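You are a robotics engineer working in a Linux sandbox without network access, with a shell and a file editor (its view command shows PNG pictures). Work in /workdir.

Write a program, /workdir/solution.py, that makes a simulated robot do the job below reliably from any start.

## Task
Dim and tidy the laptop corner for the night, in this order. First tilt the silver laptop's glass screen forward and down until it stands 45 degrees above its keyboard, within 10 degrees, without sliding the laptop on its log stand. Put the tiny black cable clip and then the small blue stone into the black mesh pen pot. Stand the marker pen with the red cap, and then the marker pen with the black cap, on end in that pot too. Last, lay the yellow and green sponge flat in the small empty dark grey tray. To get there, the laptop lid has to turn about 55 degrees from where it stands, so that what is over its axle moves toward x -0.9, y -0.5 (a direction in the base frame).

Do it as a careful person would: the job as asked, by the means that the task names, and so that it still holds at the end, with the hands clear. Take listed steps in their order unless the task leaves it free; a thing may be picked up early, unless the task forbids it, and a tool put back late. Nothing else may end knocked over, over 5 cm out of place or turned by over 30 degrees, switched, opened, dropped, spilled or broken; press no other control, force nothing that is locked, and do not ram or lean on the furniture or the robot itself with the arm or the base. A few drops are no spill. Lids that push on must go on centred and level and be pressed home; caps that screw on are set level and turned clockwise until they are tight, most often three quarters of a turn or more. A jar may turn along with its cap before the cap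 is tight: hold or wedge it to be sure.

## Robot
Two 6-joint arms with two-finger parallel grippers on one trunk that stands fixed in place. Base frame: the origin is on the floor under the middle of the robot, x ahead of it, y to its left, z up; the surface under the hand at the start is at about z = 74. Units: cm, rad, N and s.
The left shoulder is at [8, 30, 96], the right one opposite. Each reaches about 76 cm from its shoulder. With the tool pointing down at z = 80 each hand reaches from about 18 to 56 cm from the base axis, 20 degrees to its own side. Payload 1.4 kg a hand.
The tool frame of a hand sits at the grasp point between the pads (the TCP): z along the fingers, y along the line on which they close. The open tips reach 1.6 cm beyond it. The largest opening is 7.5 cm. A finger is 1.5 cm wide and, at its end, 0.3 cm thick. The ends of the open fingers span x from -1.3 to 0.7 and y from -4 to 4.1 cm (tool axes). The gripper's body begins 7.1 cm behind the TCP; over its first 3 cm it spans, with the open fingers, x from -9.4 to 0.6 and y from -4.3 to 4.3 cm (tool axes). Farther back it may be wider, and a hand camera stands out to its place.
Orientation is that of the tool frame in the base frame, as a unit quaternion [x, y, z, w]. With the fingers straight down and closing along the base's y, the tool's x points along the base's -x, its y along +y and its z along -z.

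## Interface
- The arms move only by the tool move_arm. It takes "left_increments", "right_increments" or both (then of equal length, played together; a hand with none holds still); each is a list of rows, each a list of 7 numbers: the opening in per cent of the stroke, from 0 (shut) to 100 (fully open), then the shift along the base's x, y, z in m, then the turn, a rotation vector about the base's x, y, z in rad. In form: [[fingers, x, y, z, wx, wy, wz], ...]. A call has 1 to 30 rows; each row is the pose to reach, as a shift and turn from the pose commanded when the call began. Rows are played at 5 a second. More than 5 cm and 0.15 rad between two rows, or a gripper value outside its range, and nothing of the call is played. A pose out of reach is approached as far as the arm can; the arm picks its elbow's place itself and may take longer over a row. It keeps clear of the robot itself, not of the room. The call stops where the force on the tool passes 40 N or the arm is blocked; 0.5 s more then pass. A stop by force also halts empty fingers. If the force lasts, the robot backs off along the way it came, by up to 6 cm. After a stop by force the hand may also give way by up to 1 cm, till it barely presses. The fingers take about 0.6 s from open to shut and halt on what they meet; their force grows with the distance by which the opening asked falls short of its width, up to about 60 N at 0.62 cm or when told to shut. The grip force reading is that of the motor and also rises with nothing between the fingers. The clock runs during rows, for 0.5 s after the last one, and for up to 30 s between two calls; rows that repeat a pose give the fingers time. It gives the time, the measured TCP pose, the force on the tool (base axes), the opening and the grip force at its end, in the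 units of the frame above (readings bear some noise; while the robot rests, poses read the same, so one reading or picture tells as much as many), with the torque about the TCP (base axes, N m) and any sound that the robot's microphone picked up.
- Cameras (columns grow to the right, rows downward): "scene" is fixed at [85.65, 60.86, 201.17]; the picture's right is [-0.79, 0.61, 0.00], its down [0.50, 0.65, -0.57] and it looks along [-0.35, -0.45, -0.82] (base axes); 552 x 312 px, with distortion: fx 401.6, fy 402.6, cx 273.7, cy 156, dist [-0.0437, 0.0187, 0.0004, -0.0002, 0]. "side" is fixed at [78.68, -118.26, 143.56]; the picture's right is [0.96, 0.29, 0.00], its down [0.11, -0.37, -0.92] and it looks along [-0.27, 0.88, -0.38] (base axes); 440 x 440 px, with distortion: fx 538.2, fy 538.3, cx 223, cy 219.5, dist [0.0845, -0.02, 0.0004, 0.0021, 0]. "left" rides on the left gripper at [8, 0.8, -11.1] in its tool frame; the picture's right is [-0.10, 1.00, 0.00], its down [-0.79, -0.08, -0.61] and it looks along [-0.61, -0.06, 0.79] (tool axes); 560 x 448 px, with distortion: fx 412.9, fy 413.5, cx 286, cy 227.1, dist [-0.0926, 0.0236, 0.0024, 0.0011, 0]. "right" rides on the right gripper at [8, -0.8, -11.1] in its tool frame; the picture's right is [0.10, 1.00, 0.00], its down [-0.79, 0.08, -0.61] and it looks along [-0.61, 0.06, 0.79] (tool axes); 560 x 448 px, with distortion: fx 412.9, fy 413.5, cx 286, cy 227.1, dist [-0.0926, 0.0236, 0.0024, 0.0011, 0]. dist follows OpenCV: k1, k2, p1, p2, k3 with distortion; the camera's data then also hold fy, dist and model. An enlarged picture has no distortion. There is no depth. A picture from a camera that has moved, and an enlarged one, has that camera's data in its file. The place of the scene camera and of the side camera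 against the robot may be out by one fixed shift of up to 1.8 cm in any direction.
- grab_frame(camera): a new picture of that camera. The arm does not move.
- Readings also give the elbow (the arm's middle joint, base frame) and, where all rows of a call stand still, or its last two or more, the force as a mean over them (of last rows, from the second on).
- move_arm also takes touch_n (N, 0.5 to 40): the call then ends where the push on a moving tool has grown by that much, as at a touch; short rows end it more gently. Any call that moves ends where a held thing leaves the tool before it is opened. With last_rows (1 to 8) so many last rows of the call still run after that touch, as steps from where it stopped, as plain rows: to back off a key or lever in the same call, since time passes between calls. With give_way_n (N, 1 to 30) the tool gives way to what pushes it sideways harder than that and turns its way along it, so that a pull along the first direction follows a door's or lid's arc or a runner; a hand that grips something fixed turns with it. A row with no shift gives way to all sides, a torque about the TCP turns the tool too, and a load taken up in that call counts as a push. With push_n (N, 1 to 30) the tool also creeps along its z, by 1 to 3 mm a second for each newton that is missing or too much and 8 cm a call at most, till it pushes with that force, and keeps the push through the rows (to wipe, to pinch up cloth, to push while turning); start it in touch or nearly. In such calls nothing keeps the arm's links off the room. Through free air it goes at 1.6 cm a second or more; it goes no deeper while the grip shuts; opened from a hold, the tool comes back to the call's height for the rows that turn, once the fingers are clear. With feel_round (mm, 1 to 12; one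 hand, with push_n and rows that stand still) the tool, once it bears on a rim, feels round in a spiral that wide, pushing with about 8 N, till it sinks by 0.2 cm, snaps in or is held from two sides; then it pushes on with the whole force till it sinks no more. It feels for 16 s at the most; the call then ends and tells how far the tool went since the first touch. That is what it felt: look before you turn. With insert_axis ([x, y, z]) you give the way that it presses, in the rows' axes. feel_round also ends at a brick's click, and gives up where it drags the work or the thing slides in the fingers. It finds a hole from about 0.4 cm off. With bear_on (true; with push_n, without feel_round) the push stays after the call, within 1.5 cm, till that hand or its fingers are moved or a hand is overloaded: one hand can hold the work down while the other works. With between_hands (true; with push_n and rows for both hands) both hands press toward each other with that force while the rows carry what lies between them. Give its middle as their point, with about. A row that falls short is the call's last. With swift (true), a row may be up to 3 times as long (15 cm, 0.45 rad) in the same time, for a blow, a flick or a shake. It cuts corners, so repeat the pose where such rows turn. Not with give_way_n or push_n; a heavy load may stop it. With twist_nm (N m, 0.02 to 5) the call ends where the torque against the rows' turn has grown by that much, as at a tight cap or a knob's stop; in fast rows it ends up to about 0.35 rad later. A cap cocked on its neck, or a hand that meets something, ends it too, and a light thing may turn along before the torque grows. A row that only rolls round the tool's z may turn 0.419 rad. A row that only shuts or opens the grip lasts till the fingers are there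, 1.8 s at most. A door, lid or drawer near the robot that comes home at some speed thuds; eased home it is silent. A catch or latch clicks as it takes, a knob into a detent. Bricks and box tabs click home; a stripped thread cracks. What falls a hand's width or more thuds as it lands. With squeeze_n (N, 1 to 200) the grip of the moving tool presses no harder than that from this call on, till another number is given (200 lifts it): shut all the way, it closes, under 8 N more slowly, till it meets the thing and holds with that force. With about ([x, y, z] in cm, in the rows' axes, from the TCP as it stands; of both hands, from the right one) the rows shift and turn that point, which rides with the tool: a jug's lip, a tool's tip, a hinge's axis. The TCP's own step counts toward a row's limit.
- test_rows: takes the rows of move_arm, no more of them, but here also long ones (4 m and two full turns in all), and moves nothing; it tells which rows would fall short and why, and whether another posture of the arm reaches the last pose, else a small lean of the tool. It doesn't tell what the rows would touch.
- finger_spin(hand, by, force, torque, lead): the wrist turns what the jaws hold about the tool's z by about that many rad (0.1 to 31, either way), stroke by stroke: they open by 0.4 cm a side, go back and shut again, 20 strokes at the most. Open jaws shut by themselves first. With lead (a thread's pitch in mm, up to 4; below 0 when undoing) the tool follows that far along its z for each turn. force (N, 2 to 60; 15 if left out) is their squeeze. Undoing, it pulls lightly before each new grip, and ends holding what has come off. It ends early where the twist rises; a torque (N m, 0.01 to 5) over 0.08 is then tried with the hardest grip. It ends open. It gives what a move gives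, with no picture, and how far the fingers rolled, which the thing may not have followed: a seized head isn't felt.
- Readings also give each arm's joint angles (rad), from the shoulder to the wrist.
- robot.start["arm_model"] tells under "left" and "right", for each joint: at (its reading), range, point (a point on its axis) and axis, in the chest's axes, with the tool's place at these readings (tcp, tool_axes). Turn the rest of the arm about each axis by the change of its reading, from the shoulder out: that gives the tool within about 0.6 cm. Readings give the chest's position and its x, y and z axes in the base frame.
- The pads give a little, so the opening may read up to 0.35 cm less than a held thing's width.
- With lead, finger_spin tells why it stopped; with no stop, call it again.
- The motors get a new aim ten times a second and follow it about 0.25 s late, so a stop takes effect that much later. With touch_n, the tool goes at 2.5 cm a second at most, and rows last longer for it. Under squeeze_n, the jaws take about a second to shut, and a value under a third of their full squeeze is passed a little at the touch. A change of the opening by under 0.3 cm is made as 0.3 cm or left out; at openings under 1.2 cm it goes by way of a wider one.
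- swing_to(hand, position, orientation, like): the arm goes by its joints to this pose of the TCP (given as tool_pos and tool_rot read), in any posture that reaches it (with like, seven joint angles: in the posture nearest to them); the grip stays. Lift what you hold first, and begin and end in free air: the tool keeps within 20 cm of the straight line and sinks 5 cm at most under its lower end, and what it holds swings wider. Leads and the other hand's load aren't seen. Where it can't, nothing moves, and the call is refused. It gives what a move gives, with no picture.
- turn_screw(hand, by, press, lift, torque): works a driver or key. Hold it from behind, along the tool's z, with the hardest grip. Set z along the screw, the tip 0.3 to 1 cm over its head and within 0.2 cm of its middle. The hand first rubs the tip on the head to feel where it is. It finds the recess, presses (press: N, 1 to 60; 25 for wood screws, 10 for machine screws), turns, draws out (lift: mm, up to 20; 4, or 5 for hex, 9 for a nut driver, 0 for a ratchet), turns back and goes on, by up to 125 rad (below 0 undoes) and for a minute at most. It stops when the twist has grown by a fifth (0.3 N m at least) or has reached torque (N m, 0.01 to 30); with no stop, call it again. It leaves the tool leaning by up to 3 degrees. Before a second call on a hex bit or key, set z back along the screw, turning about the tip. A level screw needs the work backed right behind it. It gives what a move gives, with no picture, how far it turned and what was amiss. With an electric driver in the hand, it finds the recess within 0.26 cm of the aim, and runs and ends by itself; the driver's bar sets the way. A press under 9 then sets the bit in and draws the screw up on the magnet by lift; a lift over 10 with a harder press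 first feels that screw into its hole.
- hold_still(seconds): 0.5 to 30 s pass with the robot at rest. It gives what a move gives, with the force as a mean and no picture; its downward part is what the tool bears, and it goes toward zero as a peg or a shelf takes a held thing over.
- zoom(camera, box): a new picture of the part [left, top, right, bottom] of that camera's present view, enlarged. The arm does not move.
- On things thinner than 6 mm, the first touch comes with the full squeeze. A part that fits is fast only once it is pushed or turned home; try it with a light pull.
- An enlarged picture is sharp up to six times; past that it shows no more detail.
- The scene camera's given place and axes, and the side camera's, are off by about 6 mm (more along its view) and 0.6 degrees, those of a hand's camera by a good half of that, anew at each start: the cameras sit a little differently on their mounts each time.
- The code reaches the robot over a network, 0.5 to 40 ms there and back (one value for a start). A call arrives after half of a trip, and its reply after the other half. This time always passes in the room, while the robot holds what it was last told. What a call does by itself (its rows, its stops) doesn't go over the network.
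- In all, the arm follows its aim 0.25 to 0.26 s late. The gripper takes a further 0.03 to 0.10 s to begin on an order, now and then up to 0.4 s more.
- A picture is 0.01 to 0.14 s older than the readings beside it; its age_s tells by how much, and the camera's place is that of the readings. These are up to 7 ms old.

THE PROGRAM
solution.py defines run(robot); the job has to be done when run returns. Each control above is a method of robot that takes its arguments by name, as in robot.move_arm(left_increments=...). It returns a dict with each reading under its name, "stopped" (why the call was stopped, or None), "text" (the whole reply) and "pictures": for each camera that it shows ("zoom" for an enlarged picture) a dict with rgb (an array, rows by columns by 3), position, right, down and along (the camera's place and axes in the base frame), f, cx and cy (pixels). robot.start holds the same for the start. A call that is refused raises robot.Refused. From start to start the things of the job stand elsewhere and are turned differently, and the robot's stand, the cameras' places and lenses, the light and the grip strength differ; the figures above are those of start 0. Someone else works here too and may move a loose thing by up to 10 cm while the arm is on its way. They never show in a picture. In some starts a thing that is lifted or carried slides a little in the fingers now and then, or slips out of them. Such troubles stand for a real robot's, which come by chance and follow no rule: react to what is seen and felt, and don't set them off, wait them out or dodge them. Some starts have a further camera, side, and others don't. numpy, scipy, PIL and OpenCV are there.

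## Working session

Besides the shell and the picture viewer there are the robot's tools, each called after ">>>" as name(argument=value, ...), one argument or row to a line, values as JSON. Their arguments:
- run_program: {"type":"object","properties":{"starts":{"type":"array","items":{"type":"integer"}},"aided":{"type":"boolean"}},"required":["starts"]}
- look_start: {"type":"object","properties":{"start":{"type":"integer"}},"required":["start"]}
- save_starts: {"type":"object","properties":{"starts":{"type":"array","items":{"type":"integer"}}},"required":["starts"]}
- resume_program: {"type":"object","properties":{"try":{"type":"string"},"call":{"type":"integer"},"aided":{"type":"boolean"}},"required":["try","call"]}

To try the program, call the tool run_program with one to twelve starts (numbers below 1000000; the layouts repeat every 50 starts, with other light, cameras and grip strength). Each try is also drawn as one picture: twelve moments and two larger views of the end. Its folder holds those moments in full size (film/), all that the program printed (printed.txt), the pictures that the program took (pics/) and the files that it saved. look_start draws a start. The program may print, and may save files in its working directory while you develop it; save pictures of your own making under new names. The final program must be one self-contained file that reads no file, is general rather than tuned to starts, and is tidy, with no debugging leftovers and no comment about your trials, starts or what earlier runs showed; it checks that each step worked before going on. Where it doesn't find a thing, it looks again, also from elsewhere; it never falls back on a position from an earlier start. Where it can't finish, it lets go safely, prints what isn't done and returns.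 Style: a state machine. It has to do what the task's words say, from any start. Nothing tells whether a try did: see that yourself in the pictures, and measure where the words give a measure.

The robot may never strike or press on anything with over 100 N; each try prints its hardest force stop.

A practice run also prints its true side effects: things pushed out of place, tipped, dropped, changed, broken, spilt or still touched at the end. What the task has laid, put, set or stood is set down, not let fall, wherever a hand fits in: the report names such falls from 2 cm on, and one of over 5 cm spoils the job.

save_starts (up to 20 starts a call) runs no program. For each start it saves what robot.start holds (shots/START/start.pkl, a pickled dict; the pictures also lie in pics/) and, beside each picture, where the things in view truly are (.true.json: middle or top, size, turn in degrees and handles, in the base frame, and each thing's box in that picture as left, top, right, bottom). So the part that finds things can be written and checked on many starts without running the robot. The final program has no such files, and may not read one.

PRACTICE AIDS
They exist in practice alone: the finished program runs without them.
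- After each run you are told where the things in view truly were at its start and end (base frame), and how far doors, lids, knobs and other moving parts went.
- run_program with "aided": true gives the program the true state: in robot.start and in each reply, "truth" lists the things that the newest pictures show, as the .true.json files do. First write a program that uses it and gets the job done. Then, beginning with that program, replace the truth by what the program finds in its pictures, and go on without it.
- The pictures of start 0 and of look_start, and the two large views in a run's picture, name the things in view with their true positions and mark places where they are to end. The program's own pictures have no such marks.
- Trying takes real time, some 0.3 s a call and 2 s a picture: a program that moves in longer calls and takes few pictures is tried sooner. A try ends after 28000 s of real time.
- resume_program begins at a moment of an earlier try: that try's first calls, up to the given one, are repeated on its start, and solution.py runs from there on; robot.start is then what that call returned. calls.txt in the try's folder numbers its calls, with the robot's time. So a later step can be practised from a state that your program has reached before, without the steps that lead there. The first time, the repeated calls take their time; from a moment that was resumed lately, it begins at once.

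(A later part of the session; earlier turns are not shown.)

```bash
cd /workdir; cat src/p5_plans.py
```

```text
# ------------------------------------------------------------------------------------ plans

CLUTTER_HEIGHT = 6.5                 # taken for whatever stands on the desk and is not known
AMPLE = 2.5                          # more clearance than this is no better
HOVER = 6.0


@dataclass
class Hold:
    """A thing in the hand: its pose in tool axes and, for a marker, which end is its foot."""
    kind: Kind
    pose: np.ndarray
    foot: int = 0
    width: float = 0.0

    def __post_init__(self):
        """The fingers centre what they grip, and square it up if it is long."""
        inside = (0, 0, self.kind.size[2] / 2)
        middle, side = apply(self.pose, inside), self.pose[:3, 1]
        if self.kind in (*MARKERS, SPONGE):
            self.pose = turn(*np.cross(side, (0, np.sign(side[1]), 0))) @ self.pose
        self.pose = placed(self.pose, middle * [1, 0, 1], inside)

    def parts(self):
        return [apply(self.pose, part.points) for part in self.kind.parts]

    def ends(self):
        """A marker's foot and head in tool axes."""
        return apply(self.pose, [(end * MARKER_END, 0, MARKER_AXIS) for end in (self.foot, -self.foot)])

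    def spheres(self):
        length, width, height = self.kind.size
        radius = min(width, height) / 2
        xs = np.linspace(radius - length / 2, length / 2 - radius, int(length / radius) - 1)
        points = list(product(xs, {radius - width / 2, width / 2 - radius}, (height / 2,)))
        return np.c_[apply(self.pose, points), np.full(len(points), radius)]


def find_in_hand(view, hold):
    """The hold of a marker as the hand's camera shows it: it may have turned between the fingers."""
    grip = np.array([apply(invert(hold.pose), (0, 0, 0))[0], 0, MARKER_AXIS])
    kind = replace(hold.kind, parts=tuple(replace(part, points=part.points - grip, colour=None) for part in hold.kind.parts))
    view.camera = invert(hold.pose @ shift(*grip)) @ view.arm.camera_mount()
    view.hidden = hand_mask(view.arm, view.width)
    leeway = np.array([0.5, 0.2, 0.1, 0.02, 0.1])
    fits = [refine(Thing(kind, (0, 0, 0, 0, pitch), "tone"), [view], (8, 5, 3), leeway) for pitch in np.arange(-4, 5) * 0.12]
    best = max(fits, key=lambda marker: match(marker, [view]) - 0.2 * abs(marker.state[4]))
    print("in hand", round(match(best, [view]), 2), best.state)
    if match(best, [view]) < 0.35:
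        return hold
    return replace(hold, pose=hold.pose @ shift(*grip) @ best.pose @ shift(*-grip))


def behind_mesh(view, hold):
    """Whether the pot's mesh shows in front of a held marker's barrel."""
    points = [(x, y, MARKER_AXIS) for x in np.arange(-5.6, 1.5, 0.05) for y in (-0.3, 0, 0.3)]
    pixels = project(view.arm.lens, view.arm.camera_mount(), apply(hold.pose, points))
    pixels = pixels[sample(hand_mask(view.arm, view.width), pixels, outside=1) == 0]
    grain = np.median(np.linalg.norm(sample(view.map("slope"), pixels), axis=1))
    print("grain", round(grain, 3))
    return grain > 0.013


def resting(kind, pose):
    return Thing(kind, (*pose[:2, 3], DESK, np.arctan2(pose[1, 0], pose[0, 0]), 0))


@dataclass
class Plan:
    """A pose for the tool, how good it is and how far the fingers are open there."""
    score: float
    pose: np.ndarray
    opening: float = 0.0
    hold: Hold = None
    way: list = None                 # the poses that lead there, if not straight down


def best_of(plans):
    return max(filter(None, plans), key=lambda plan: plan.score, default=None)


def outside(excess):
    """The signed distance from a box, given by how much a point exceeds it along each axis."""
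    return np.linalg.norm(np.maximum(excess, 0), axis=-1) + np.minimum(excess.max(axis=-1), 0)


class Room:
    """Everything that an arm and its load have to keep clear of."""

    def __init__(self, scene, arm, hold=None, ignore=()):
        self.arm, self.scene = arm, scene
        self.load = hold.spheres() if hold else np.zeros((0, 4))
        self.pot = scene.things.get(POT)
        boxes = [(shift(-5, 0, 76), (36, 100, 20))]
        for kind, thing in scene.things.items():
            if kind is LID:
                level = shift(*thing.state[:3]) @ turn(z=thing.state[3])
                boxes.append((level @ shift(10.5, 0, -5.2), (24.5, LID_WIDTH + 1, 11)))
                if kind not in ignore:
                    boxes.append((thing.pose @ shift(x=LID_LENGTH / 2), (LID_LENGTH + 0.5, LID_WIDTH + 0.5, 1.4)))
            elif kind is not POT and kind not in ignore:
                boxes.append((thing.pose @ shift(z=kind.size[2] / 2), kind.size))
        self.boxes = np.array([invert(pose)[:3] for pose, _ in boxes])
        self.halves = np.array([size for _, size in boxes]) / 2
        other = next(other for other in scene.arms if other is not arm)
        self.spheres = np.vstack([other.skin(other.joints, other.width)[-25:],
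                                  *(np.c_[points + self.pot.state[:3], np.full(len(points), MARKER_RADIUS)]
                                    for points in scene.standing.values())])

    def distances(self, points):
        """How far each point is from the nearest thing, the desk's top aside."""
        local = np.einsum("bij,pj->pbi", self.boxes[..., :3], points) + self.boxes[..., 3]
        distances = [outside(np.abs(local) - self.halves).min(axis=1),
                     outside(np.c_[self.scene.from_clutter(points), points[:, 2] - DESK - CLUTTER_HEIGHT]),
                     (np.linalg.norm(points[:, None] - self.spheres[:, :3], axis=2) - self.spheres[:, 3]).min(axis=1)]
        if self.pot:
            radius = np.linalg.norm(points[:, :2] - self.pot.state[:2], axis=1)
            wall = np.abs(radius - POT_RADIUS + POT_WALL / 2) - POT_WALL / 2
            distances.append(outside(np.c_[wall, points[:, 2] - DESK - POT_HEIGHT]))
        return np.min(distances, axis=0)

    def clearance(self, joints, width, landing=False):
        """The least gap round the arm and its load. On landing, load and fingertips may meet the desk."""
        skin = self.arm.skin(joints, width)
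        hand = skin[:-7]
        column = np.linalg.norm(hand[:, :2] - self.arm.base[:2], axis=1) - hand[:, 3] - 5.0
        if not landing:
            skin = np.r_[skin, np.c_[apply(self.arm.tool(joints), self.load[:, :3]), self.load[:, 3]]]
        above = skin[:, 2] - skin[:, 3] - DESK + (skin[:, 3] < 1.3) * (AMPLE if landing else 0)
        return min((self.distances(skin[:, :3]) - skin[:, 3]).min(), above.min(), column.min())

    def gap(self, poses, width, landing=False):
        """The least clearance in these poses, up to what is ample; below 0 if one is out of reach."""
        gap = AMPLE
        for pose in poses:
            joints = self.arm.solve(pose)
            if joints is None or gap < 0:
                return -99.0
            limit = np.minimum(joints - JOINT_LOW, JOINT_HIGH - joints).min()
            gap = min(gap, 30 * limit, self.clearance(joints, width, landing))
        return gap

    def route(self, goal, width):
        """A joint path to the goal that keeps clear of everything."""
        arm = self.arm

        def raised(joints, height):
            pose = arm.tool(joints)
            inward = -toward(joints[0])
            options = (arm.solve(shift(*(height * share * UP + back * inward)) @ pose)
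                       for share in (1, 0.5) for back in (0, 4, 8))
            return next((option for option in options if option is not None), joints)

        def margin(path):
            steps = [arm.joints] + arm.subdivide(arm.joints, path, 2.5)
            gaps = np.array([self.clearance(joints, width) for joints in steps])
            count = np.arange(len(steps))
            needed = np.minimum(np.minimum(gaps[0] + 0.5 * count, gaps[-1] + 0.5 * count[::-1]), AMPLE + 1)
            return (gaps - needed).min() + 0.4

        hubs = [arm.solve(placed(pointing(0, tilt), arm.base + (x, 0, 4))) for x, tilt in ((28, 0.3), (32, 0.9))]
        paths = [[goal]] + [[raised(arm.joints, height), *hub, raised(goal, height), goal]
                            for hub in ([], hubs[:1], hubs[1:]) for height in (4, 9, 15)]
        best = (-np.inf, None)
        for path in paths:
            best = max(best, (margin(path), path), key=lambda option: option[0])
            if best[0] >= 0:
                break
        if best[0] < -2.0:
            raise Setback("there is no clear way")
        return best[1]

    def distrust(self, pose):
        """What a pose loses by being like those that have failed."""
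        steps = [difference(pose, failed) for failed in self.scene.failures]
        return sum(2 * np.exp(-np.linalg.norm(step[:3]) / 2 - np.linalg.norm(step[3:]) / 0.3) for step in steps)

    def bearing(self, point):
        return np.arctan2(*(point[:2] - self.arm.base[:2])[::-1])


def share_in_view(arm, pose, hidden, points):
    """The share of these points that the camera would show in a pose of the tool."""
    return np.mean(sample(hidden, project(arm.lens, pose @ arm.camera_mount(), points), outside=1) == 0)


def viewpoints(room, thing, width, load=(), like=None):
    """Poses from which the hand's camera sees a thing well, the best first; if possible, turned like a given one."""
    arm, corners = room.arm, apply(thing.pose, thing.kind.points)
    hidden, mount, middle = hand_mask(arm, width, load), arm.camera_mount(), corners.mean(axis=0)
    turns = [(pointing(room.bearing(middle) + turned, tilt), 2 + abs(turned))
             for turned in (0, -0.5, 0.5, -1.0, 1.0) for tilt in (-0.15, 0.05, 0.25, 0.45)]
    plans = []
    for (pose, cost), distance, pixel in product(turns + ([] if like is None else [(like, 0)]), (23, 28, 34, 41),
                                                 ((286, 100), (286, 135), (130, 120), (440, 120))):
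        ray = np.linalg.solve(arm.lens, (*pixel, 1))
        pose = placed(pose, middle, apply(mount, distance * ray / np.linalg.norm(ray)))
        shown = share_in_view(arm, pose, hidden, corners)
        if shown < 0.7 or room.gap([pose], width) < AMPLE:
            continue
        sight = np.linspace(middle, apply(pose, mount[:3, 3]), 12)[1:7]
        blocked = thing.kind is not POT and room.distances(sight + [0, 0, 1.5]).min() < 1.5
        plans.append(Plan(20 * shown - 0.1 * distance - cost - abs(pixel[0] - 286) / 200 - 5 * blocked, pose))
    poses = []
    for plan in sorted(plans, key=lambda plan: -plan.score):
        if all(np.linalg.norm((plan.pose @ mount - pose @ mount)[:2, 3]) > 11 for pose in poses):
            poses.append(plan.pose)
    return poses


def pinch(spot, heading, tilt, lean, tip_height, opening):
    """The pose whose fingers close on a spot, with their lowest corner this high above the desk."""
    pose = turn(z=heading) @ turn(x=lean) @ pointing(0, tilt)
    tips = DESK + tip_height + FINGER_EDGE * abs(np.sin(tilt)) + opening / 2 * abs(np.sin(lean))
    return placed(pose, spot, (0, 0, TIP - (spot[2] - tips) / -pose[2, 2]))


def grasps(room, thing):
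    """The ways to take a thing from the desk."""
    kind, yaw = thing.kind, thing.state[3]
    if kind in MARKERS:
        ways = [((end * (MARKER_END - 1.9), 0, MARKER_AXIS), yaw + (end < 0) * np.pi, -end, 0.2 * (end < 0))
                for end in (1, -1)]
        ways += [((0, 0, MARKER_AXIS), yaw + turned, 0, 0) for turned in (0, np.pi)]
        tip_height, openings = 0.1, (4.6, 3.5)
    elif kind is SPONGE:
        ways = [((x, 0, 2.3), yaw + turned, 0, 0.3 * abs(x)) for x in (0, -2, 2) for turned in (0, np.pi)]
        tip_height, openings = 1.6, (STROKE,)
    elif kind is STONE:
        ways = [((0, 0, 1.2), yaw + turned, 0, 0.8 * abs(np.sin(turned))) for turned in np.arange(12) * np.pi / 6]
        tip_height, openings = 0.3, (5.6, 4.8)
    else:
        ways = [((0, 0, 0.7), yaw + turned, 0, 0.5 * abs(np.sin(turned))) for turned in np.arange(4) * np.pi / 2]
        tip_height, openings = 0.15, (4.6, 3.8)
    plans = []
    for (spot, heading, foot, cost), tilt, lean, opening in product(
            ways, (-0.42, -0.28, -0.14, 0, 0.14, 0.28, 0.42, 0.6), (0,) if kind is SPONGE else (0, -0.2, 0.2), openings):
        pose = pinch(apply(thing.pose, spot), heading, tilt, lean, thing.state[2] - DESK + tip_height, opening)
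        gap = room.gap([pose, shift(z=HOVER) @ pose], opening, landing=True)
        if gap > 0:
            cost += 0.3 * (openings[0] - opening) + 5 * abs(lean) + (0 if kind in MARKERS else 1.5 * abs(tilt))
            cost += 0.2 * abs(wrapped(heading - room.bearing(thing.state)))
            cost += room.distrust(pose)
            plans.append(Plan(gap - cost, pose, opening, Hold(kind, invert(pose) @ thing.pose, foot, kind.size[1])))
    return sorted(plans, key=lambda plan: -plan.score)


def plan_lowering(room, hold):
    """The pose that holds a small thing as deep in the pot as the fingers can go and open. The far side
    is best: it leaves the near side of the floor to the markers."""
    rim, opening = np.r_[room.pot.state[:2], DESK + POT_HEIGHT], hold.width + 0.7
    options = product((0, -0.3, 0.3), (0.25, 0.4, 0.55, 0.7, 0.85), np.arange(0.5, 4.1, 0.5), (0, 0.6, 1.2, 1.8))
    best = None
    for score, turned, tilt, depth, far in sorted(((o[2] + 1.3 * o[3] - abs(o[0]), *o) for o in options), reverse=True):
        if best and best.score > score + 8:
            break
        heading = room.bearing(rim) + turned
        pose = placed(pointing(heading, tilt), rim - depth * UP + far * toward(heading), (0, 0, TIP))
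        gap = room.gap([pose, shift(z=depth + 3) @ pose], opening)
        if gap > 0.3:
            best = best_of((best, Plan(score + 10 * min(gap, 0.8) - room.distrust(pose), pose, opening)))
    return best


def floor_room(scene, spots):
    """How much room a marker's foot has at these spots of the pot's floor."""
    taken = [(*spot, 1.6 if kind is STONE else 1.2) for kind, spot in scene.lying.items()]
    taken = np.array(taken + [(*spot, 0.6) for spot in scene.blocked] + [(99, 99, 0)])
    return (np.linalg.norm(spots[:, None, :2] - taken[:, :2], axis=2) - taken[:, 2]).min(axis=1) - MARKER_RADIUS


def way_in(spot, entry):
    """The places, from the pot's middle, through which a marker's foot goes from over the rim to the floor."""
    return np.array([entry + 2.2 * UP, entry + 0.5 * UP, (entry + spot) / 2 + 1.7 * UP, spot + 3.2 * UP, spot])


def stances(scene, bearing):
    """The ways in which a marker may go into the pot, as (score, spot on the floor, point at the rim's
    level). A marker that is let go leans right across the pot, so the first leaves room beside that line."""
    spots = np.r_[ring(2.95, 24, POT_FLOOR), ring(1.4, 6, POT_FLOOR)]
    entries = np.r_[ring(2.1, 12, POT_HEIGHT), ring(1.1, 6, POT_HEIGHT)]
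    free = np.minimum(floor_room(scene, spots), 1.3) - 0.3 * (np.linalg.norm(spots[:, :2], axis=1) < 2)
    found = []
    for (spot, room), entry in product(zip(spots, free), entries):
        lean, outward = entry - spot, spot[:2] / np.linalg.norm(spot[:2])
        if np.linalg.norm(lean[:2]) > 3.6:
            continue
        if scene.standing:
            swept = (way_in(spot, entry)[1:, None] + np.linspace(0, 1.4, 12)[:, None] * lean).reshape(-1, 1, 3)
            spare = np.linalg.norm(swept - np.vstack(list(scene.standing.values())), axis=2).min() - 2 * MARKER_RADIUS
            score = 3 * min(spare, 0.8)
        else:
            beside = np.abs(spots[:, :2] @ (outward[1], -outward[0])) - 2 * MARKER_RADIUS + 0.5
            askew = np.linalg.norm(lean[:2] + 2.5 * outward)
            score = 2 * np.minimum(free, beside).max() - 0.4 * askew - max(outward @ toward(bearing)[:2], 0)
        found.append((3 * room + score, spot, entry))
    return sorted(found, key=lambda stance: -stance[0])


def plan_standing(scene, room, hold):
    """The poses that stand a marker on a free spot of the pot's floor."""
    middle, opening = room.pot.state[:3], hold.width + 1.6
    foot, head = hold.ends()
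    axis, bearing = (head - foot) / np.linalg.norm(head - foot), room.bearing(middle)
    options = [(score - 0.5 * abs(turned), spot, entry, turned) for score, spot, entry in stances(scene, bearing)[:80]
               for turned in (0, -0.35, 0.35, -0.7, 0.7)]
    best = None
    for score, spot, entry, turned in sorted(options, key=lambda option: -option[0]):
        if best and best.score > score + 1.6:
            break
        pose = pointing(bearing + turned, np.arctan2(-axis[0], -axis[2]))
        pose = turn(*np.cross(pose[:3, :3] @ axis, (entry - spot) / np.linalg.norm(entry - spot))) @ pose
        way = [placed(pose, middle + place, foot) for place in way_in(spot, entry)]
        gap = room.gap(way[-1:], opening, landing=True)
        if gap > 0.25 and room.gap(way[:-1], opening, landing=True) > 0.25:
            score += 2 * min(gap, 1.0) - room.distrust(way[-1])
            best = best_of((best, Plan(score, way[-1], opening, way=way)))
    return best


def plan_laying(room, hold, tray):
    """The pose that lays the sponge in the tray. Where the arm must lean to reach it, the near edge lands first."""
    near = np.sign(apply(invert(tray.pose), room.arm.base)[1])
    edge = near * SPONGE.size[1] / 2
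    plans = []
    for turned, lean, along in product((0, np.pi), (0, 0.1, 0.2, 0.3, 0.4), (0, -0.7, 0.7)):
        rest = shift(along, edge - 0.6 * near * lean, TRAY_FLOOR) @ turn(x=-near * lean) @ shift(y=-edge) @ turn(z=turned)
        pose = tray.pose @ rest @ invert(hold.pose)
        gap = room.gap([pose, shift(z=HOVER) @ pose], STROKE, landing=True)
        if gap > 0.3:
            plans.append(Plan(min(gap, 1.5) - 6 * lean - 0.7 * abs(along) - room.distrust(pose), pose, STROKE))
    return best_of(plans)


def plan_placing(scene, arm, hold):
    """The pose that takes a held thing to where it belongs, or None."""
    if hold.kind is SPONGE:
        return plan_laying(Room(scene, arm, hold, (SPONGE, TRAY)), hold, scene.things[TRAY])
    room = Room(scene, arm, hold, (hold.kind,))
    if hold.kind in MARKERS:
        return plan_standing(scene, room, hold) if hold.foot else None
    return plan_lowering(room, hold)


def plan_grasp(scene, arm, thing):
    """The best way to take a thing, and whether the thing can then be placed without taking it anew."""
    in_tray = scene.things[TRAY].covers(thing.state[:3], 0)
    options = grasps(Room(scene, arm, ignore=(thing.kind, TRAY if in_tray else None)), thing)
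    if thing.kind in (CLIP, STONE) or not options:
        return next(iter(options), None), True
    firsts = {}
    for option in options:
        firsts.setdefault(tuple(np.round(option.hold.pose[[0, 0, 2], [3, 0, 0]] * [0.5, 1, 10])), option)
    pairs = ((option, plan_placing(scene, arm, option.hold)) for option in firsts.values())
    direct = best_of(islice((replace(option, score=option.score + placing.score) for option, placing in pairs if placing), 5))
    return (direct, True) if direct else (options[0], False)


def plan_setting_down(room, hold, count=12):
    """Poses that put a held thing back on a bare part of the desk, lying as it lay before."""
    plans = []
    for x, y, yaw in product(np.arange(29, 48, 3), np.arange(-45, -10, 3), np.arange(8) * np.pi / 4):
        rest = shift(x, y, DESK + 0.1) @ turn(z=yaw)
        pose = rest @ invert(hold.pose)
        spheres = hold.spheres()
        free = (room.distances(apply(pose, spheres[:, :3])) - spheres[:, 3]).min()
        if free > 1.5:
            plans.append(Plan(min(free, 4.0) - 0.05 * np.hypot(x - 36, y + 28), pose, hold.width + 1.6))
    plans.sort(key=lambda plan: -plan.score)
    reachable = (plan for plan in plans if room.gap([plan.pose, shift(z=HOVER) @ plan.pose], plan.opening, True) > 1)
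    return list(islice(reachable, count))


def plan_tilting(room, lid, angle):
    """Poses in which a finger's straight edge hooks over the lid's top edge and draws it to an angle."""
    touch = (FINGER_EDGE, 0, -1.5)
    plans = []
    for along, turned, tilt in product((0, -5), (0, -0.15, -0.3), np.arange(0.5, 1.2, 0.1)):
        poses = []
        for share in np.linspace(0, 1, 14):
            now = (lid.state[4] + 3 * DEG) * (1 - share) + angle * share
            edge = apply(thing_pose(np.r_[lid.state[:4], now]), (LID_LENGTH, along, 0.3))
            pose = pointing(lid.state[3] + np.pi + turned, tilt * (1 - share) + 0.8 * share)
            poses.append(placed(pose, edge, touch))
        poses = [shift(z=4.5) @ poses[0], *poses, shift(z=5) @ poses[-1]]
        if room.gap(poses, 0) >= AMPLE:
            plans.append((tilt + 0.02 * abs(along) + 0.3 * abs(turned), poses))
    return min(plans, key=lambda plan: plan[0], default=(0, None))[1]
```

```bash
cd /workdir; cat src/p6_job.py
```

```text
# -------------------------------------------------------------------------------------- job

def stance(x, y, z, heading, tilt):
    return shift(x, y, z) @ pointing(heading, tilt)


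def down_to(pose, *heights):
    return [shift(z=height) @ pose for height in (*heights, 0)]


DESK_VIEWS = [stance(*values) for values in (
    (40, -28, 96, 0, 0.4), (40, -24, 100, 1.2, 0.4), (32, -44, 98, 0.8, -0.1), (26, -42, 95, 0.7, 0.3),
    (24, -30, 97, 0.2, 0), (22, -10, 98, 0.3, 0), (30, -22, 100, -0.7, 0.1), (32, -26, 100, -1.1, 0.3))]
FURTHER_DESK_VIEWS = [stance(*values) for values in (
    (46, -42, 96, -0.5, 0.2), (50, -30, 97, 0.3, 0.1), (46, -16, 98, 0.9, 0.1), (32, -8, 96, 1.0, 0.1),
    (26, -20, 94, 0.4, -0.3), (28, -44, 95, -0.8, -0.2))]
LID_VIEWS = {"right": [stance(28, -22, 106, 0.8, 1.1), stance(28, -10, 98, 0.9, 1.2), stance(32, -16, 98, 0.8, 1.2)],
             "left": [stance(32, 32, 98, 0, 1.0), stance(24, 26, 106, 0.4, 0.9), stance(32, 20, 98, 0.4, 1.1)]}
REST = {"right": stance(28, -36, 98, 0, 0.2), "left": stance(24, 48, 98, 0.7, 0.2)}

LID_GOAL, LID_TOLERANCE = 45 * DEG, 6 * DEG
SQUEEZE = {CLIP: 15, STONE: 25, RED_MARKER: 25, BLACK_MARKER: 25, SPONGE: 6}
GRIP_WIDTH = {CLIP: (1.0, 3.0), STONE: (1.8, 3.8), RED_MARKER: (1.2, 2.3), BLACK_MARKER: (1.2, 2.3), SPONGE: (2.0, 7.0)}
STEPS = {LID: "tilt the laptop's screen to 45 degrees", CLIP: "put the cable clip into the pot",
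         STONE: "put the blue stone into the pot", RED_MARKER: "stand the marker with the red cap in the pot",
         BLACK_MARKER: "stand the marker with the black cap in the pot", SPONGE: "lay the sponge in the tray"}
MOST_SETBACKS, MOST_STATES, MOST_PROBES = 8, 70, 5       # for each step
MOST_TIME = 1090.0


class State(Enum):
    SURVEY = auto()
    FIND_LID = auto()
    TILT_LID = auto()
    CHECK_LID = auto()
    SEARCH = auto()
    APPROACH = auto()
    GRASP = auto()
    AIM = auto()
    PUT_IN = auto()
    STAND = auto()
    LAY = auto()
    SET_DOWN = auto()
    CHECK_POT = auto()
    CHECK_TRAY = auto()
    RECOVER = auto()
    FINISH = auto()
    DONE = auto()


class Job:
    """The state machine. Each state is a method of the same name that returns the next state."""

    def __init__(self, robot):
        self.robot = robot
        self.right, self.left = Arm(robot, "right"), Arm(robot, "left")
        self.scene = Scene([self.right, self.left])
        self.todo = list(STEPS)
        self.plan = None
        self.hold = None
        self.feet = {}                   # the end that each marker in the pot stands on
        self.lost = set()                # the things that have to be searched for
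        self.released = False            # whether the thing was last seen in or over its place ...
        self.gone = False                # ... and has since been looked for all over the desk in vain
        self.setbacks = self.states = 0

    def run(self):
        state = State.SURVEY
        while state is not State.DONE:
            self.states += 1
            try:
                state = getattr(self, state.name.lower())()
            except (Setback, self.robot.Refused) as trouble:
                print(f"Setback in {state.name}: {trouble}")
                self.setbacks += 1
                state = State.DONE if state is State.FINISH else State.RECOVER
            spent = self.setbacks > MOST_SETBACKS or self.states > MOST_STATES or self.right.time > MOST_TIME
            if spent and state is not State.DONE:
                state = State.FINISH
        for kind in self.todo:
            print(f"Not done: {STEPS[kind]}.")

    # Helpers

    @property
    def kind(self):
        return self.todo[0]

    @property
    def target(self):
        return TRAY if self.kind is SPONGE else POT

    @property
    def load(self):
        return self.hold.parts() if self.hold else ()

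    def step_done(self):
        print(f"Done: {STEPS[self.todo.pop(0)]}.")
        self.released = self.gone = False
        self.lost.clear()
        self.setbacks = self.states = 0
        return State.APPROACH if self.todo else State.FINISH

    def lose(self, kind):
        self.lost.add(kind)
        return Setback(f"the {kind.name} is not where it was")

    def room(self, arm, *ignore):
        return Room(self.scene, arm, self.hold if arm is self.right else None, ignore)

    def go(self, arm, pose, *ignore):
        goal = arm.solve(pose)
        if goal is None:
            raise Setback("a pose is out of reach")
        arm.follow(self.room(arm, *ignore).route(goal, max(arm.width, arm.opening)))

    def look(self, arm):
        picture = self.robot.grab_frame(camera=arm.side)["pictures"][arm.side]
        return View(arm, picture, self.load if arm is self.right else ())

    def tour(self, arm, poses):
        """Pictures from those of the poses that are clear, one after the other."""
        for pose in poses:
            if self.room(arm).gap([pose], arm.width) > 1.5:
                self.go(arm, pose)
                yield self.look(arm)

    def sight(self, kind):
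        """Takes a picture, brings the scene up to date with it and returns a thing as it lies from the hand."""
        view = self.look(self.right)
        sighting = self.scene.observe(view).get(kind)
        if sighting:
            view.play[:] = 0
            view.reset()
            fit(sighting, [view], NEARBY)
        return sighting

    def inspect(self, kind):
        """Two pictures of the pot or the tray from different sides."""
        self.right.opening = STROKE
        poses = viewpoints(self.room(self.right, kind if kind is TRAY else None), self.scene.things[kind], STROKE)
        views = list(self.tour(self.right, poses[:2]))
        if not views:
            raise Setback(f"the {kind.name} can't be looked at")
        return views

    def let_go(self, opening, retreat):
        """Opens the fingers where they are and withdraws them by this vector."""
        self.right.grip(opening)
        self.hold = None
        self.right.slide(shift(*retreat) @ self.right.tool(), pace=1.5)

    # The lid

    def survey(self):
        self.left.opening = 0
        self.left.slide(placed(self.left.tool(), np.array([26, self.left.tool()[1, 3], 95])))
        self.scene.survey(list(self.tour(self.right, DESK_VIEWS)))
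        return State.FIND_LID

    def find_lid(self):
        for arm in (self.right, self.left):
            arm.opening = 0
            sightings = (self.scene.find_lid(view) for view in self.tour(arm, LID_VIEWS[arm.side]))
            if not list(islice(filter(None, sightings), 2)):
                raise Setback(f"the {arm.side} camera does not show the laptop's screen")
        return State.TILT_LID

    def tilt_lid(self):
        arm, lid = self.left, self.scene.things[LID]
        poses = plan_tilting(self.room(arm, LID), lid, LID_GOAL - DEG)
        if poses is None:
            raise Setback("the lid is out of reach")
        self.go(arm, poses[0])
        arm.slide(poses[0], within=0.7)
        if arm.lower(poses[1], within=0.7) > 1.5:
            raise Setback("the fingers did not get behind the lid")
        self.scene.things[LID] = Thing(LID, np.r_[lid.state[:4], LID_GOAL])
        arm.follow([arm.solve(pose) for pose in poses[2:-1]], pace=1.0)
        arm.slide(poses[-1])
        self.go(arm, REST["left"])
        return State.CHECK_LID

    def check_lid(self):
        angles = (self.scene.measure_lid(view) for view in self.tour(self.right, LID_VIEWS["right"][::-1]))
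        angle = next(filter(None, angles), None)
        if angle is None:
            raise Setback("the laptop's screen does not show")
        print(f"The screen stands at {angle / DEG:.0f} degrees.")
        if angle > LID_GOAL + LID_TOLERANCE:
            return State.TILT_LID
        return self.step_done() if angle > LID_GOAL - 10 * DEG else State.FINISH

    # Taking a thing

    def search(self):
        """Looks over the desk, near the hand first, till it has found what is lost."""
        arm, scene, views = self.right, self.scene, []
        self.lost |= {POT, TRAY, POT if self.hold else self.kind} - scene.things.keys()
        if not self.hold:
            arm.opening = STROKE
        hidden = hand_mask(arm, arm.opening, self.load)
        near = np.r_[ring(4, 6, DESK), ring(10, 12, DESK)] + arm.tool()[:3, 3] * [1, 1, 0]
        poses = sorted(DESK_VIEWS, key=lambda pose: -share_in_view(arm, pose, hidden, near))
        for view in self.tour(arm, poses + FURTHER_DESK_VIEWS):
            scene.observe(view)
            views.append(view)
            if len(views) % 2 == 0:
                self.lost = scene.renew(self.lost, views)
                if not self.lost:
                    return State.AIM if self.hold else State.APPROACH
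        if self.lost == {self.kind} and self.released and self.target is POT:
            self.gone = True
            return State.CHECK_POT
        self.setbacks += 3
        raise Setback("not to be found: " + ", ".join(kind.name for kind in self.lost))

    def approach(self):
        arm, kind = self.right, self.kind
        if not {kind, POT, TRAY} <= self.scene.things.keys():
            return State.SEARCH
        thing = self.scene.things[kind].copy()
        plan = self.plan = plan_grasp(self.scene, arm, thing)[0]
        if plan is None:
            raise Setback(f"there is no way to take the {kind.name}")
        arm.opening = plan.opening
        grip = invert(thing.pose) @ plan.pose
        for pose in (*viewpoints(self.room(arm, kind), thing, plan.opening, like=plan.pose)[:1], None):
            self.go(arm, shift(z=HOVER) @ plan.pose if pose is None else pose)
            sighting = self.sight(kind)
            if sighting is None:
                self.scene.failures.append(plan.pose)
                raise self.lose(kind)
            if sighting.distance(thing) > 1.2:
                return State.APPROACH
            sighting.state[2] = thing.state[2]
            if kind is STONE:
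                sighting.state[3] = thing.state[3]
            plan.pose = sighting.pose @ grip
        return State.GRASP

    def grasp(self):
        arm, plan, kind = self.right, self.plan, self.kind
        if arm.descend(down_to(plan.pose, 4.0, 2.2)) > 0.8:
            self.scene.failures.append(plan.pose)
            raise Setback(f"the fingers did not get round the {kind.name}")
        missed = invert(arm.tool()) @ plan.pose
        arm.grip(0, squeeze_n=SQUEEZE[kind])
        narrowest, widest = GRIP_WIDTH[kind]
        if not narrowest < arm.width < widest:
            arm.grip(plan.opening)
            raise Setback(f"the fingers missed the {kind.name}")
        self.hold = Hold(kind, missed @ plan.hold.pose, plan.hold.foot, arm.width)
        self.released = False
        del self.scene.things[kind]
        arm.slide(shift(z=HOVER) @ plan.pose, pace=1.5)
        return State.AIM

    # Placing it

    def aim(self):
        """Makes sure where the pot or the tray is."""
        arm, target = self.right, self.scene.things[self.target]
        plan = plan_placing(self.scene, arm, self.hold)
        if plan is None:
            return State.SET_DOWN
        like = plan.pose if self.kind is SPONGE else None
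        poses = viewpoints(self.room(arm, self.target if like is not None else None), target, arm.width, self.load, like)
        for pose in poses[:2]:
            self.go(arm, pose)
            sighting = self.sight(self.target)
            if sighting:
                self.scene.things[self.target] = sighting.copy()
                return State.LAY if self.kind is SPONGE else State.STAND if self.kind in MARKERS else State.PUT_IN
        raise self.lose(self.target)

    def put_in(self):
        arm, pot = self.right, self.scene.things[POT].copy()
        plan = plan_placing(self.scene, arm, self.hold)
        if plan is None:
            return State.SET_DOWN
        above = (DESK + POT_HEIGHT + 3 - apply(plan.pose, (0, 0, TIP))[2]) * UP
        self.go(arm, shift(*above) @ plan.pose)
        self.released = True
        sighting = self.sight(POT)
        if sighting is None and self.setbacks == 0 or sighting and sighting.distance(pot) > 1.5:
            raise Setback("the pot does not show under the hand")
        pose = shift(*((sighting or pot).state - pot.state)[:2]) @ plan.pose
        if arm.descend(down_to(pose, above[2] - 1.3, above[2] - 2.6), within=0.5) >= 1.0 or arm.width < self.hold.width - 0.6:
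            self.scene.failures.append(pose)
            raise Setback(f"the {self.kind.name} did not get into the pot")
        self.let_go(plan.opening, above)
        arm.grip(0)
        if arm.width > 0.5:
            self.hold = replace(self.plan.hold, width=arm.width)
            raise Setback(f"the {self.kind.name} stayed in the fingers")
        return State.CHECK_POT

    def stand(self):
        arm, scene = self.right, self.scene
        plan = plan_placing(scene, arm, self.hold)
        if plan is None:
            return State.SET_DOWN
        foot = self.hold.ends()[0]
        self.go(arm, plan.way[0])
        self.released = True
        self.hold = find_in_hand(self.look(arm), self.hold)
        slipped = plan.pose[:3, :3] @ (self.hold.ends()[0] - foot)
        if np.linalg.norm(slipped) > 0.6:
            return State.STAND
        way = [shift(*-slipped) @ pose for pose in plan.way]
        arm.slide(shift(z=0.7) @ way[1])
        arm.descend(way[1:], within=0.4)
        short = (arm.tool() - way[-1])[2, 3]
        print("short", round(short, 2), "spot", apply(plan.pose, foot) - scene.things[POT].state[:3], "score", round(plan.score, 1))
        inside = short < 3.2 and behind_mesh(self.look(arm), self.hold)
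        if not inside or short > 0.8 and len(scene.blocked) < MOST_PROBES:
            arm.slide(way[0], pace=2.0)
            if not inside:
                scene.failures.append(plan.pose)
                raise Setback(f"the {self.kind.name} did not get into the pot")
            scene.blocked.append((apply(plan.pose, foot) - scene.things[POT].state[:3])[:2])
            return State.AIM
        self.feet[self.kind] = self.hold.foot
        ends = apply(arm.tool(), self.hold.ends())
        scene.standing[self.kind] = np.linspace(*ends, 18) - scene.things[POT].state[:3]
        scene.blocked.clear()
        self.let_go(plan.opening, (ends[1] - ends[0]) * 0.45)
        return State.CHECK_POT

    def lay(self):
        arm = self.right
        plan = plan_placing(self.scene, arm, self.hold)
        if plan is None:
            return State.SET_DOWN
        self.go(arm, shift(z=HOVER) @ plan.pose, TRAY)
        if arm.descend(down_to(plan.pose, 4.4, 3.0, 1.7), within=0.3) > 0.7:
            raise Setback("the sponge did not get into the tray")
        self.let_go(plan.opening, HOVER * UP)
        return State.CHECK_TRAY

    def set_down(self):
        """Puts the held thing on a bare part of the desk, where it can be taken in a better way."""
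        arm, hold = self.right, self.hold
        plans = plan_setting_down(self.room(arm), hold)
        if not plans:
            raise Setback("there is no bare place on the desk")
        rests = [(plan, resting(hold.kind, plan.pose @ hold.pose)) for plan in plans]
        handy = (rest for rest in rests if plan_grasp(self.scene, arm, rest[1])[1])
        plan, thing = next(handy, rests[0])
        self.go(arm, shift(z=HOVER) @ plan.pose)
        arm.descend(down_to(plan.pose, 3.5, 1.5), within=0.3)
        self.let_go(plan.opening, HOVER * UP)
        self.scene.things[hold.kind] = thing
        return State.APPROACH

    # Checks

    def check_pot(self):
        scene, kind, views = self.scene, self.kind, self.inspect(POT)
        pot = scene.things[POT].copy()
        if fit(pot, views, NEARBY) < 0.8 * SURE:
            raise self.lose(POT)
        scene.things[POT] = pot.copy()
        if kind in MARKERS:
            for marker, foot in self.feet.items():
                quality, points = search_standing(marker, foot, views, pot)
                print("standing", marker.name, round(quality, 2), points[[0, -1]] - pot.state[:3])
                if quality > 0.45:
                    scene.standing[marker] = points - pot.state[:3]
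                    for view in views:
                        view.hide((points[:, None] + disc(0.6, 0, 0)).reshape(-1, 3))
            inside = kind in self.feet and quality > 0.45
        else:
            scene.lying = search_pot_floor(views, pot, kind is STONE)
            print("lying", {k.name: v for k, v in scene.lying.items()})
            inside = kind in scene.lying
        for view in views:
            view.hide(apply(pot.pose, POT.points))
        if scene.find(kind, views):
            raise Setback(f"the {kind.name} lies beside the pot")
        return self.step_done() if inside or self.gone else State.SEARCH

    def check_tray(self):
        views, tray = self.inspect(TRAY), self.scene.things[TRAY].copy()
        seeds = [Thing(SPONGE, np.r_[apply(tray.pose, (x, y, TRAY_FLOOR)), tray.state[3:]], "no sponge")
                 for x, y in product((0, -1.5, 1.5), repeat=2)]
        quality, sponge = max(((fit(seed, views, NEARBY), seed) for seed in seeds), key=lambda find: find[0])
        if quality < 0.7 * SURE:
            raise Setback("the sponge does not show in the tray")
        for view in views:
            view.hide(apply(sponge.pose, SPONGE.points))
        refine(tray, views, (12, 7, 4), NEARBY)
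        corners = apply(invert(tray.pose) @ sponge.pose, SPONGE.points)[:, :2]
        print("sponge", round(quality, 2), np.abs(corners).max(axis=0), tray.state - self.scene.things[TRAY].state)
        if np.all(np.abs(corners) < np.array(TRAY_INSIDE) / 2 + 0.35):
            return self.step_done()
        sponge.state[2] += 0.5
        self.scene.things[SPONGE] = sponge
        self.setbacks += 1
        return State.APPROACH

    # Setbacks and the end

    def recover(self):
        """Lifts the hands clear and takes stock."""
        for arm in (self.left, self.right):
            if self.room(arm).clearance(arm.joints, arm.width) < 1.0:
                arm.lower(shift(z=HOVER) @ arm.tool(), pace=2.0)
        if self.kind is LID:
            if LID not in self.scene.things:
                return State.FIND_LID
            self.go(self.left, REST["left"])
            return State.CHECK_LID
        if self.hold:
            self.right.grip(0, squeeze_n=SQUEEZE[self.kind])
            if self.right.width < GRIP_WIDTH[self.kind][0]:
                self.hold = None
        if self.lost or not (self.hold or self.kind in self.scene.things):
            return State.SEARCH
        return State.AIM if self.hold else State.APPROACH

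    def finish(self):
        if self.hold:
            self.set_down()
        for arm in (self.right, self.left):
            self.go(arm, REST[arm.side])
        return State.DONE


def run(robot):
    Job(robot).run()
```

```bash
cd /workdir; cat dev/wrap.py dev/ed.py dev/off.py dev/t27.py dev/t28.py dev/snap.py dev/calls.py dev/t11.py dev/pics.py dev/tr.py; ls runs
```

```text
import sys,time,traceback,pickle,os,json,zlib; sys.path[:0]=['/workdir','/workdir/dev']
import numpy as np, main
from main import *
from rec import Rec
import snap
np.set_printoptions(precision=2,suppress=True,linewidth=170)
RESUME=None
def run(robot):
    R=Rec(robot); t0=time.process_time(); first=None
    if RESUME:
        first,data=pickle.load(open(f'/workdir/runs/{RESUME[0]}/snaps.pkl','rb'))[RESUME[1]][0]
        job=Job.__new__(Job); R.log[0]['origin']=RESUME
        job.__dict__.update(Job(Rec(type('R',(),dict(Refused=robot.Refused,start=pickle.load(open(f'/workdir/runs/{RESUME[0]}/start.pkl','rb')))))).__dict__)
        job.__dict__.update(snap.loads(zlib.decompress(data),R)); job.survey=lambda:State[first.upper()]
        pickle.dump(pickle.load(open(f'/workdir/runs/{RESUME[0]}/start.pkl','rb')),open('start.pkl','wb'))
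    else: job=Job(R); pickle.dump(robot.start,open('start.pkl','wb'))
    snaps={}; base=RESUME[1] if RESUME else 0
    def traced(name):
        f=getattr(job,name)
        def g():
            print(f'[{base+len(R.log)-1} t{job.right.time:.0f}] {name}',end=' ' if QUIET else '\n')
            snaps.setdefault(base+len(R.log)-1,[]).append((name,zlib.compress(snap.dumps(job),1)))
            R.log[-1].setdefault('states',[]).append(name); return f()
        setattr(job,name,g)
    QUIET=True
    for s in State:
        if s is not State.DONE: traced(s.name.lower())
    look=job.look
    def look2(arm):
        v=look(arm); h=job.hold
        R.log[-1]['ctx']=dict(side=arm.side,errors=arm.errors.copy(),mount=arm.mount,leeway=arm.mount_leeway,hold=h and (h.kind.name,h.pose,h.foot,h.width),things={k.name:t.state.copy() for k,t in job.scene.things.items()})
        return v
    job.look=look2
    try: job.run()
    except Exception: print(traceback.format_exc())
    finally: print('cpu',round(time.process_time()-t0),'calls',len(R.log)); R.save(); pickle.dump(snaps,open('snaps.pkl','wb'))
G,A,V,S,P,J=('/workdir/src/'+n for n in('p1_geometry.py','p2_arm.py','p3_vision.py','p4_scene.py','p5_plans.py','p6_job.py'))
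def sub(f,a,b,n=1):
    s=open(f).read(); assert s.count(a)>=1,(f,a); open(f,'w').write(s.replace(a,b,n))
def between(f,a,b,new):
    s=open(f).read(); i=s.index(a); j=s.index(b,i+1); open(f,'w').write(s[:i]+new+s[j:])
import sys,pickle,time,json; sys.path[:0]=['/workdir','/workdir/dev']
from main import *
import main
from e2 import things
np.set_printoptions(precision=2,suppress=True,linewidth=170)
class R: pass
NAMES={CLIP:'cable clip',STONE:'blue stone',RED_MARKER:'marker pen',BLACK_MARKER:'marker pen',SPONGE:'sponge',TRAY:'parts tray',POT:'pen pot'}
def true_things(truth):
    T=things(truth); o={}
    for K in DESK_KINDS:
        tt=[t for t in T if t[0]==NAMES[K]]
        if tt: t=tt[-1] if K is BLACK_MARKER else tt[0]; o[K]=Thing(K,(*t[1],DESK,t[2],0))
    for t in truth:
        if t['name']=='laptop lid': o[LID]=Thing(LID,(*t['pivot'],np.radians(210),np.radians(t['now'])))
    return o
def load(d):
    L=pickle.load(open(f'/workdir/runs/{d}/log.pkl','rb')); rb=R(); rb.start=L[0]['r']; return L,{s:Arm(rb,s) for s in('right','left')}
def views(L,arms):
    for o in L[1:]:
        if o['name']=='move_arm':
            for a in arms.values(): a.read(o['r'])
        if o['name']=='grab_frame' and o['args']['camera'] in arms:
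            s=o['args']['camera']; yield View(arms[s],o['r']['pictures'][s])
def draw(v,ths,label=''):
    im=np.clip(v.rgb[:,:,::-1]*1.3,0,255).astype(np.uint8); im[v.hidden>0]//=2
    for t in ths:
        for p in [x.points for x in t.kind.parts]: cv2.polylines(im,[(hull(v.project(apply(t.pose,p)))*16).astype(np.int32)],True,(0,255,255),1,cv2.LINE_AA,4)
    cv2.putText(im,label,(5,440),0,.8,(0,255,255)); return im
def sheet(ims,n=4,f=.75,name='a'):
    ims=[cv2.resize(i,None,fx=f,fy=f,interpolation=cv2.INTER_AREA) for i in ims]; ims+=[ims[0]*0]*(-len(ims)%n)
    cv2.imwrite(f'/workdir/view/{name}.png',np.vstack([np.hstack(ims[i:i+n]) for i in range(0,len(ims),n)]))
def crop(v,t,half,size=280,reach=4,gain=1.6):
    u=v.project(t.state[:3]+[0,0,t.kind.size[2]/2]); h=half*413/np.linalg.norm(t.state[:3]-v.camera[:3,3]); k=size/2/h
    M=np.array([[k,0,size/2-k*u[0]],[0,k,size/2-k*u[1]]]); im=np.clip(v.rgb[:,:,::-1]*gain,0,255).astype(np.uint8); im[v.hidden>0]//=2
    im=cv2.warpAffine(im,M,(size,size),flags=cv2.INTER_CUBIC); f=lambda p:p@M[:,:2].T+M[:,2]
    for p in [x.points for x in t.kind.parts]: cv2.polylines(im,[(hull(f(v.project(apply(t.pose,p))))*16).astype(np.int32)],True,(0,255,255),1,cv2.LINE_AA,4)
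    for p in f(v.outline(t,reach).pixels): cv2.circle(im,tuple(p.round().astype(int).tolist()),2,(0,0,255),-1)
    c=v.colours(t,t.kind.parts[0]); cv2.putText(im,f'{match(t,[v]):.2f} c{c.mean() if len(c) else 0:.2f}',(3,14),0,.5,(255,0,255)); return im
def calibrated(d,n=8):
    """views calibrated on the true things"""
    L,arms=load(d); T=true_things(L[0]['r']['truth']); S=Scene(list(arms.values())); g=views(L,arms); V=[next(g) for _ in range(n)]
    S.survey(V)
    for t in T.values(): t.leeway=np.array([.05,.05,.03,.01,1e-3])
    for it in range(3):
        for v in V:
            v.outlines={}; v.reset()
            for K in DESK_KINDS:
                s=refine(T[K].copy(),[v],(10,6,4),NEARBY)
                if match(s,[v])>.45: v.outlines[T[K]]=v.outline(s,3)
        S.adjust()
    return S,T,V

def shot_truth(st):
    import glob
    best=[]
    for f in sorted(glob.glob(f'/workdir/shots/{st}/pics/*.true.json')):
        for t in json.load(open(f))['things']:
            key=(t['name'],str(t.get('centre',t.get('top'))))
            if key not in [k for k,_ in best]: best.append((key,t))
    sc=json.load(open(f'/workdir/shots/{st}/pics/000_scene.true.json'))['things']
    keys=[(t['name'],str(t.get('centre',t.get('top')))) for t in sc]
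    return sc+[t for k,t in best if k not in keys]
KINDS={k.name:k for k in (*DESK_KINDS,LID)}
class Log:
    def __init__(s,d):
        s.L=pickle.load(open(f'/workdir/runs/{d}/log.pkl','rb')); s.rb=R(); s.rb.start=s.L[0]['r']
    def frames(s): return [i for i,o in enumerate(s.L) if 'ctx' in o]
    def state(s,i): return [n for o in s.L[:i] for n in o.get('states',[])][-1]
    def hold(s,i):
        h=s.L[i]['ctx']['hold']; return h and Hold(KINDS[h[0]],*h[1:])
    def things(s,i): return {KINDS[k]:Thing(KINDS[k],v) for k,v in s.L[i]['ctx']['things'].items()}
    def truth(s,i): return s.L[i]['r'].get('truth',[])
    def view(s,i,load=True):
        c=s.L[i]['ctx']; a=Arm(s.rb,c['side']); a.mount,a.mount_leeway=c['mount'],c['leeway']; a.calibrate(c['errors'])
        a.read([o for o in s.L[:i] if o['name'] in('move_arm','start')][-1]['r']); h=s.hold(i)
        return View(a,s.L[i]['r']['pictures'][c['side']],h.parts() if h and load and c['side']=='right' else ())
def raw(v,label='',gain=1.3,gamma=1):
    im=np.clip(255*(v.rgb[:,:,::-1]/255)**gamma*gain,0,255).astype(np.uint8); cv2.putText(im,label,(5,440),0,.8,(0,255,255)); return im
from off import *
def surveyed(d):
    L,arms=load(d); T=true_things(L[0]['r']['truth']); S=Scene(list(arms.values())); g=views(L,arms); V=[next(g) for _ in range(8)]; S.survey(V); return S,T,V,g
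def cmap(S):
    im=np.dstack([S.bare*120+(S.clutter>0)*120]*3).astype(np.uint8)
    for K,t in S.things.items():
        if K is not LID: cv2.polylines(im,[hull(cells_at(apply(t.pose,K.points))).astype(np.int32)],True,(0,0,255))
    return cv2.resize(im[::-1],(560,448),interpolation=0)
if __name__=='__main__':
    S,T,V,g=surveyed(sys.argv[1])
    for K in DESK_KINDS: print(K.name,K in S.things and S.things[K].state[:4]-T[K].state[:4] if K in T else None,[(round(float(q),2),t.state[:2],round(float(S.from_clutter(t.state[None,:3])[0]),1)) for q,t in search(K,V,3)])
    print(V[0].arm.errors,V[0].arm.mount_leeway,[v.desk_colour for v in V])
    sheet([draw(v,S.things.values()) for v in V]+[cmap(S)],3,.9)
from off import *
G=Log(sys.argv[1]); ims=[]
for i in G.frames():
    if G.state(i)=='find_lid' and i<40:
        v=G.view(i); q,l=search_lid(v); print(i,v.arm.side,round(q,2),l and l.state); ims.append(draw(v,[l] if l else [],f'{i} {q:.2f}'))
sheet(ims,3,.9)
import pickle,io,main
from main import *
KINDS={k.name:k for k in (*DESK_KINDS,LID)}
def _state(v): return {k:x for k,x in v.__dict__.items() if k not in('rgb','maps','hidden')}
View.__getstate__=_state
def dumps(job):
    class P(pickle.Pickler):
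        def persistent_id(s,o): return 'robot' if o is job.robot else o.name if isinstance(o,Kind) and KINDS.get(o.name) is o else None
    b=io.BytesIO(); P(b).dump({k:v for k,v in job.__dict__.items() if not callable(v) or k=='robot'}); return b.getvalue()
def loads(data,robot):
    class U(pickle.Unpickler):
        def persistent_load(s,p): return robot if p=='robot' else KINDS[p]
    return U(io.BytesIO(data)).load()
from off import *
L=pickle.load(open(f'/workdir/runs/{sys.argv[1]}/log.pkl','rb')); a,b=int(sys.argv[2]),int(sys.argv[3])
for i,o in enumerate(L):
    if not a<=i<=b: continue
    r=o['r']
    if o['name']=='move_arm':
        s='left' if 'left_increments' in o['args'] else 'right'; rows=np.array(o['args'][s+'_increments'])
        print(i,s[0],len(rows),'g%.0f'%rows[-1,0],rows[-1,1:4]*100,{k:v for k,v in o['args'].items() if 'incr' not in k} or '','->',np.array(r[s+'_tool_pos']),'w',r[s+'_width'],'F',np.array(r[s+'_ft_force']),(r['stopped'] or '')[:90],o.get('states',''))
    else: print(i,o['name'],o.get('states',''))
from off import *
G=Log(sys.argv[1]); ids=[int(a) for a in sys.argv[2:]]
if not ids: print([(i,G.state(i)) for i in G.frames()])
else: sheet([raw(G.view(i),str(i),1.1,.6) for i in ids],n=3,f=.9)
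import sys,glob,cv2,numpy as np
run=sys.argv[1]; calls=[int(l.split()[0]) for l in open(f'../runs/{run}/calls.txt') if 'grab_frame' in l]
P=[p for p in sorted(glob.glob(f'../runs/{run}/pics/*.png'),key=lambda p:int(p.split('/')[-1].split('_')[0])) if '/000_' not in p]
ims=[]
for c in map(int,sys.argv[2:]):
    im=cv2.imread(P[calls.index(c)]); im=np.clip(255*(im/255)**.6*1.1,0,255).astype(np.uint8); cv2.putText(im,str(c),(5,440),0,.8,(0,255,255)); ims.append(cv2.resize(im,None,fx=.9,fy=.9))
ims+=[ims[0]*0]*(-len(ims)%3); cv2.imwrite('../view/a.png',np.vstack([np.hstack(ims[i:i+3]) for i in range(0,len(ims),3)]))
from off import *
G=Log(sys.argv[1]); last={}
for i,o in enumerate(G.L):
    seen={}
    for t in o['r'].get('truth',[]):
        if t['name'] in('cable clip','blue stone','marker pen','sponge','parts tray','pen pot') and 'centre' in t: seen.setdefault(t['name'],[]).append(np.array(t['centre']))
    for n,cs in seen.items():
        for c in cs:
            if not any(np.linalg.norm(c-p)<.25 for p in last.get(n,[])): print(i,G.state(i) if i>1 else '',n,c)
        last[n]=cs+[p for p in last.get(n,[])][:2-len(cs)] if n=='marker pen' else cs
002_start1
004_start0
005_start7
006_start16
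006_start38
006_start5
007_start7
008_start0
009_start0
010_start0
010_start50
011_start50
012_start12
012_start27
012_start3
013_start1
014_start1
015_start0
015_start4
016_start12
016_start4
```

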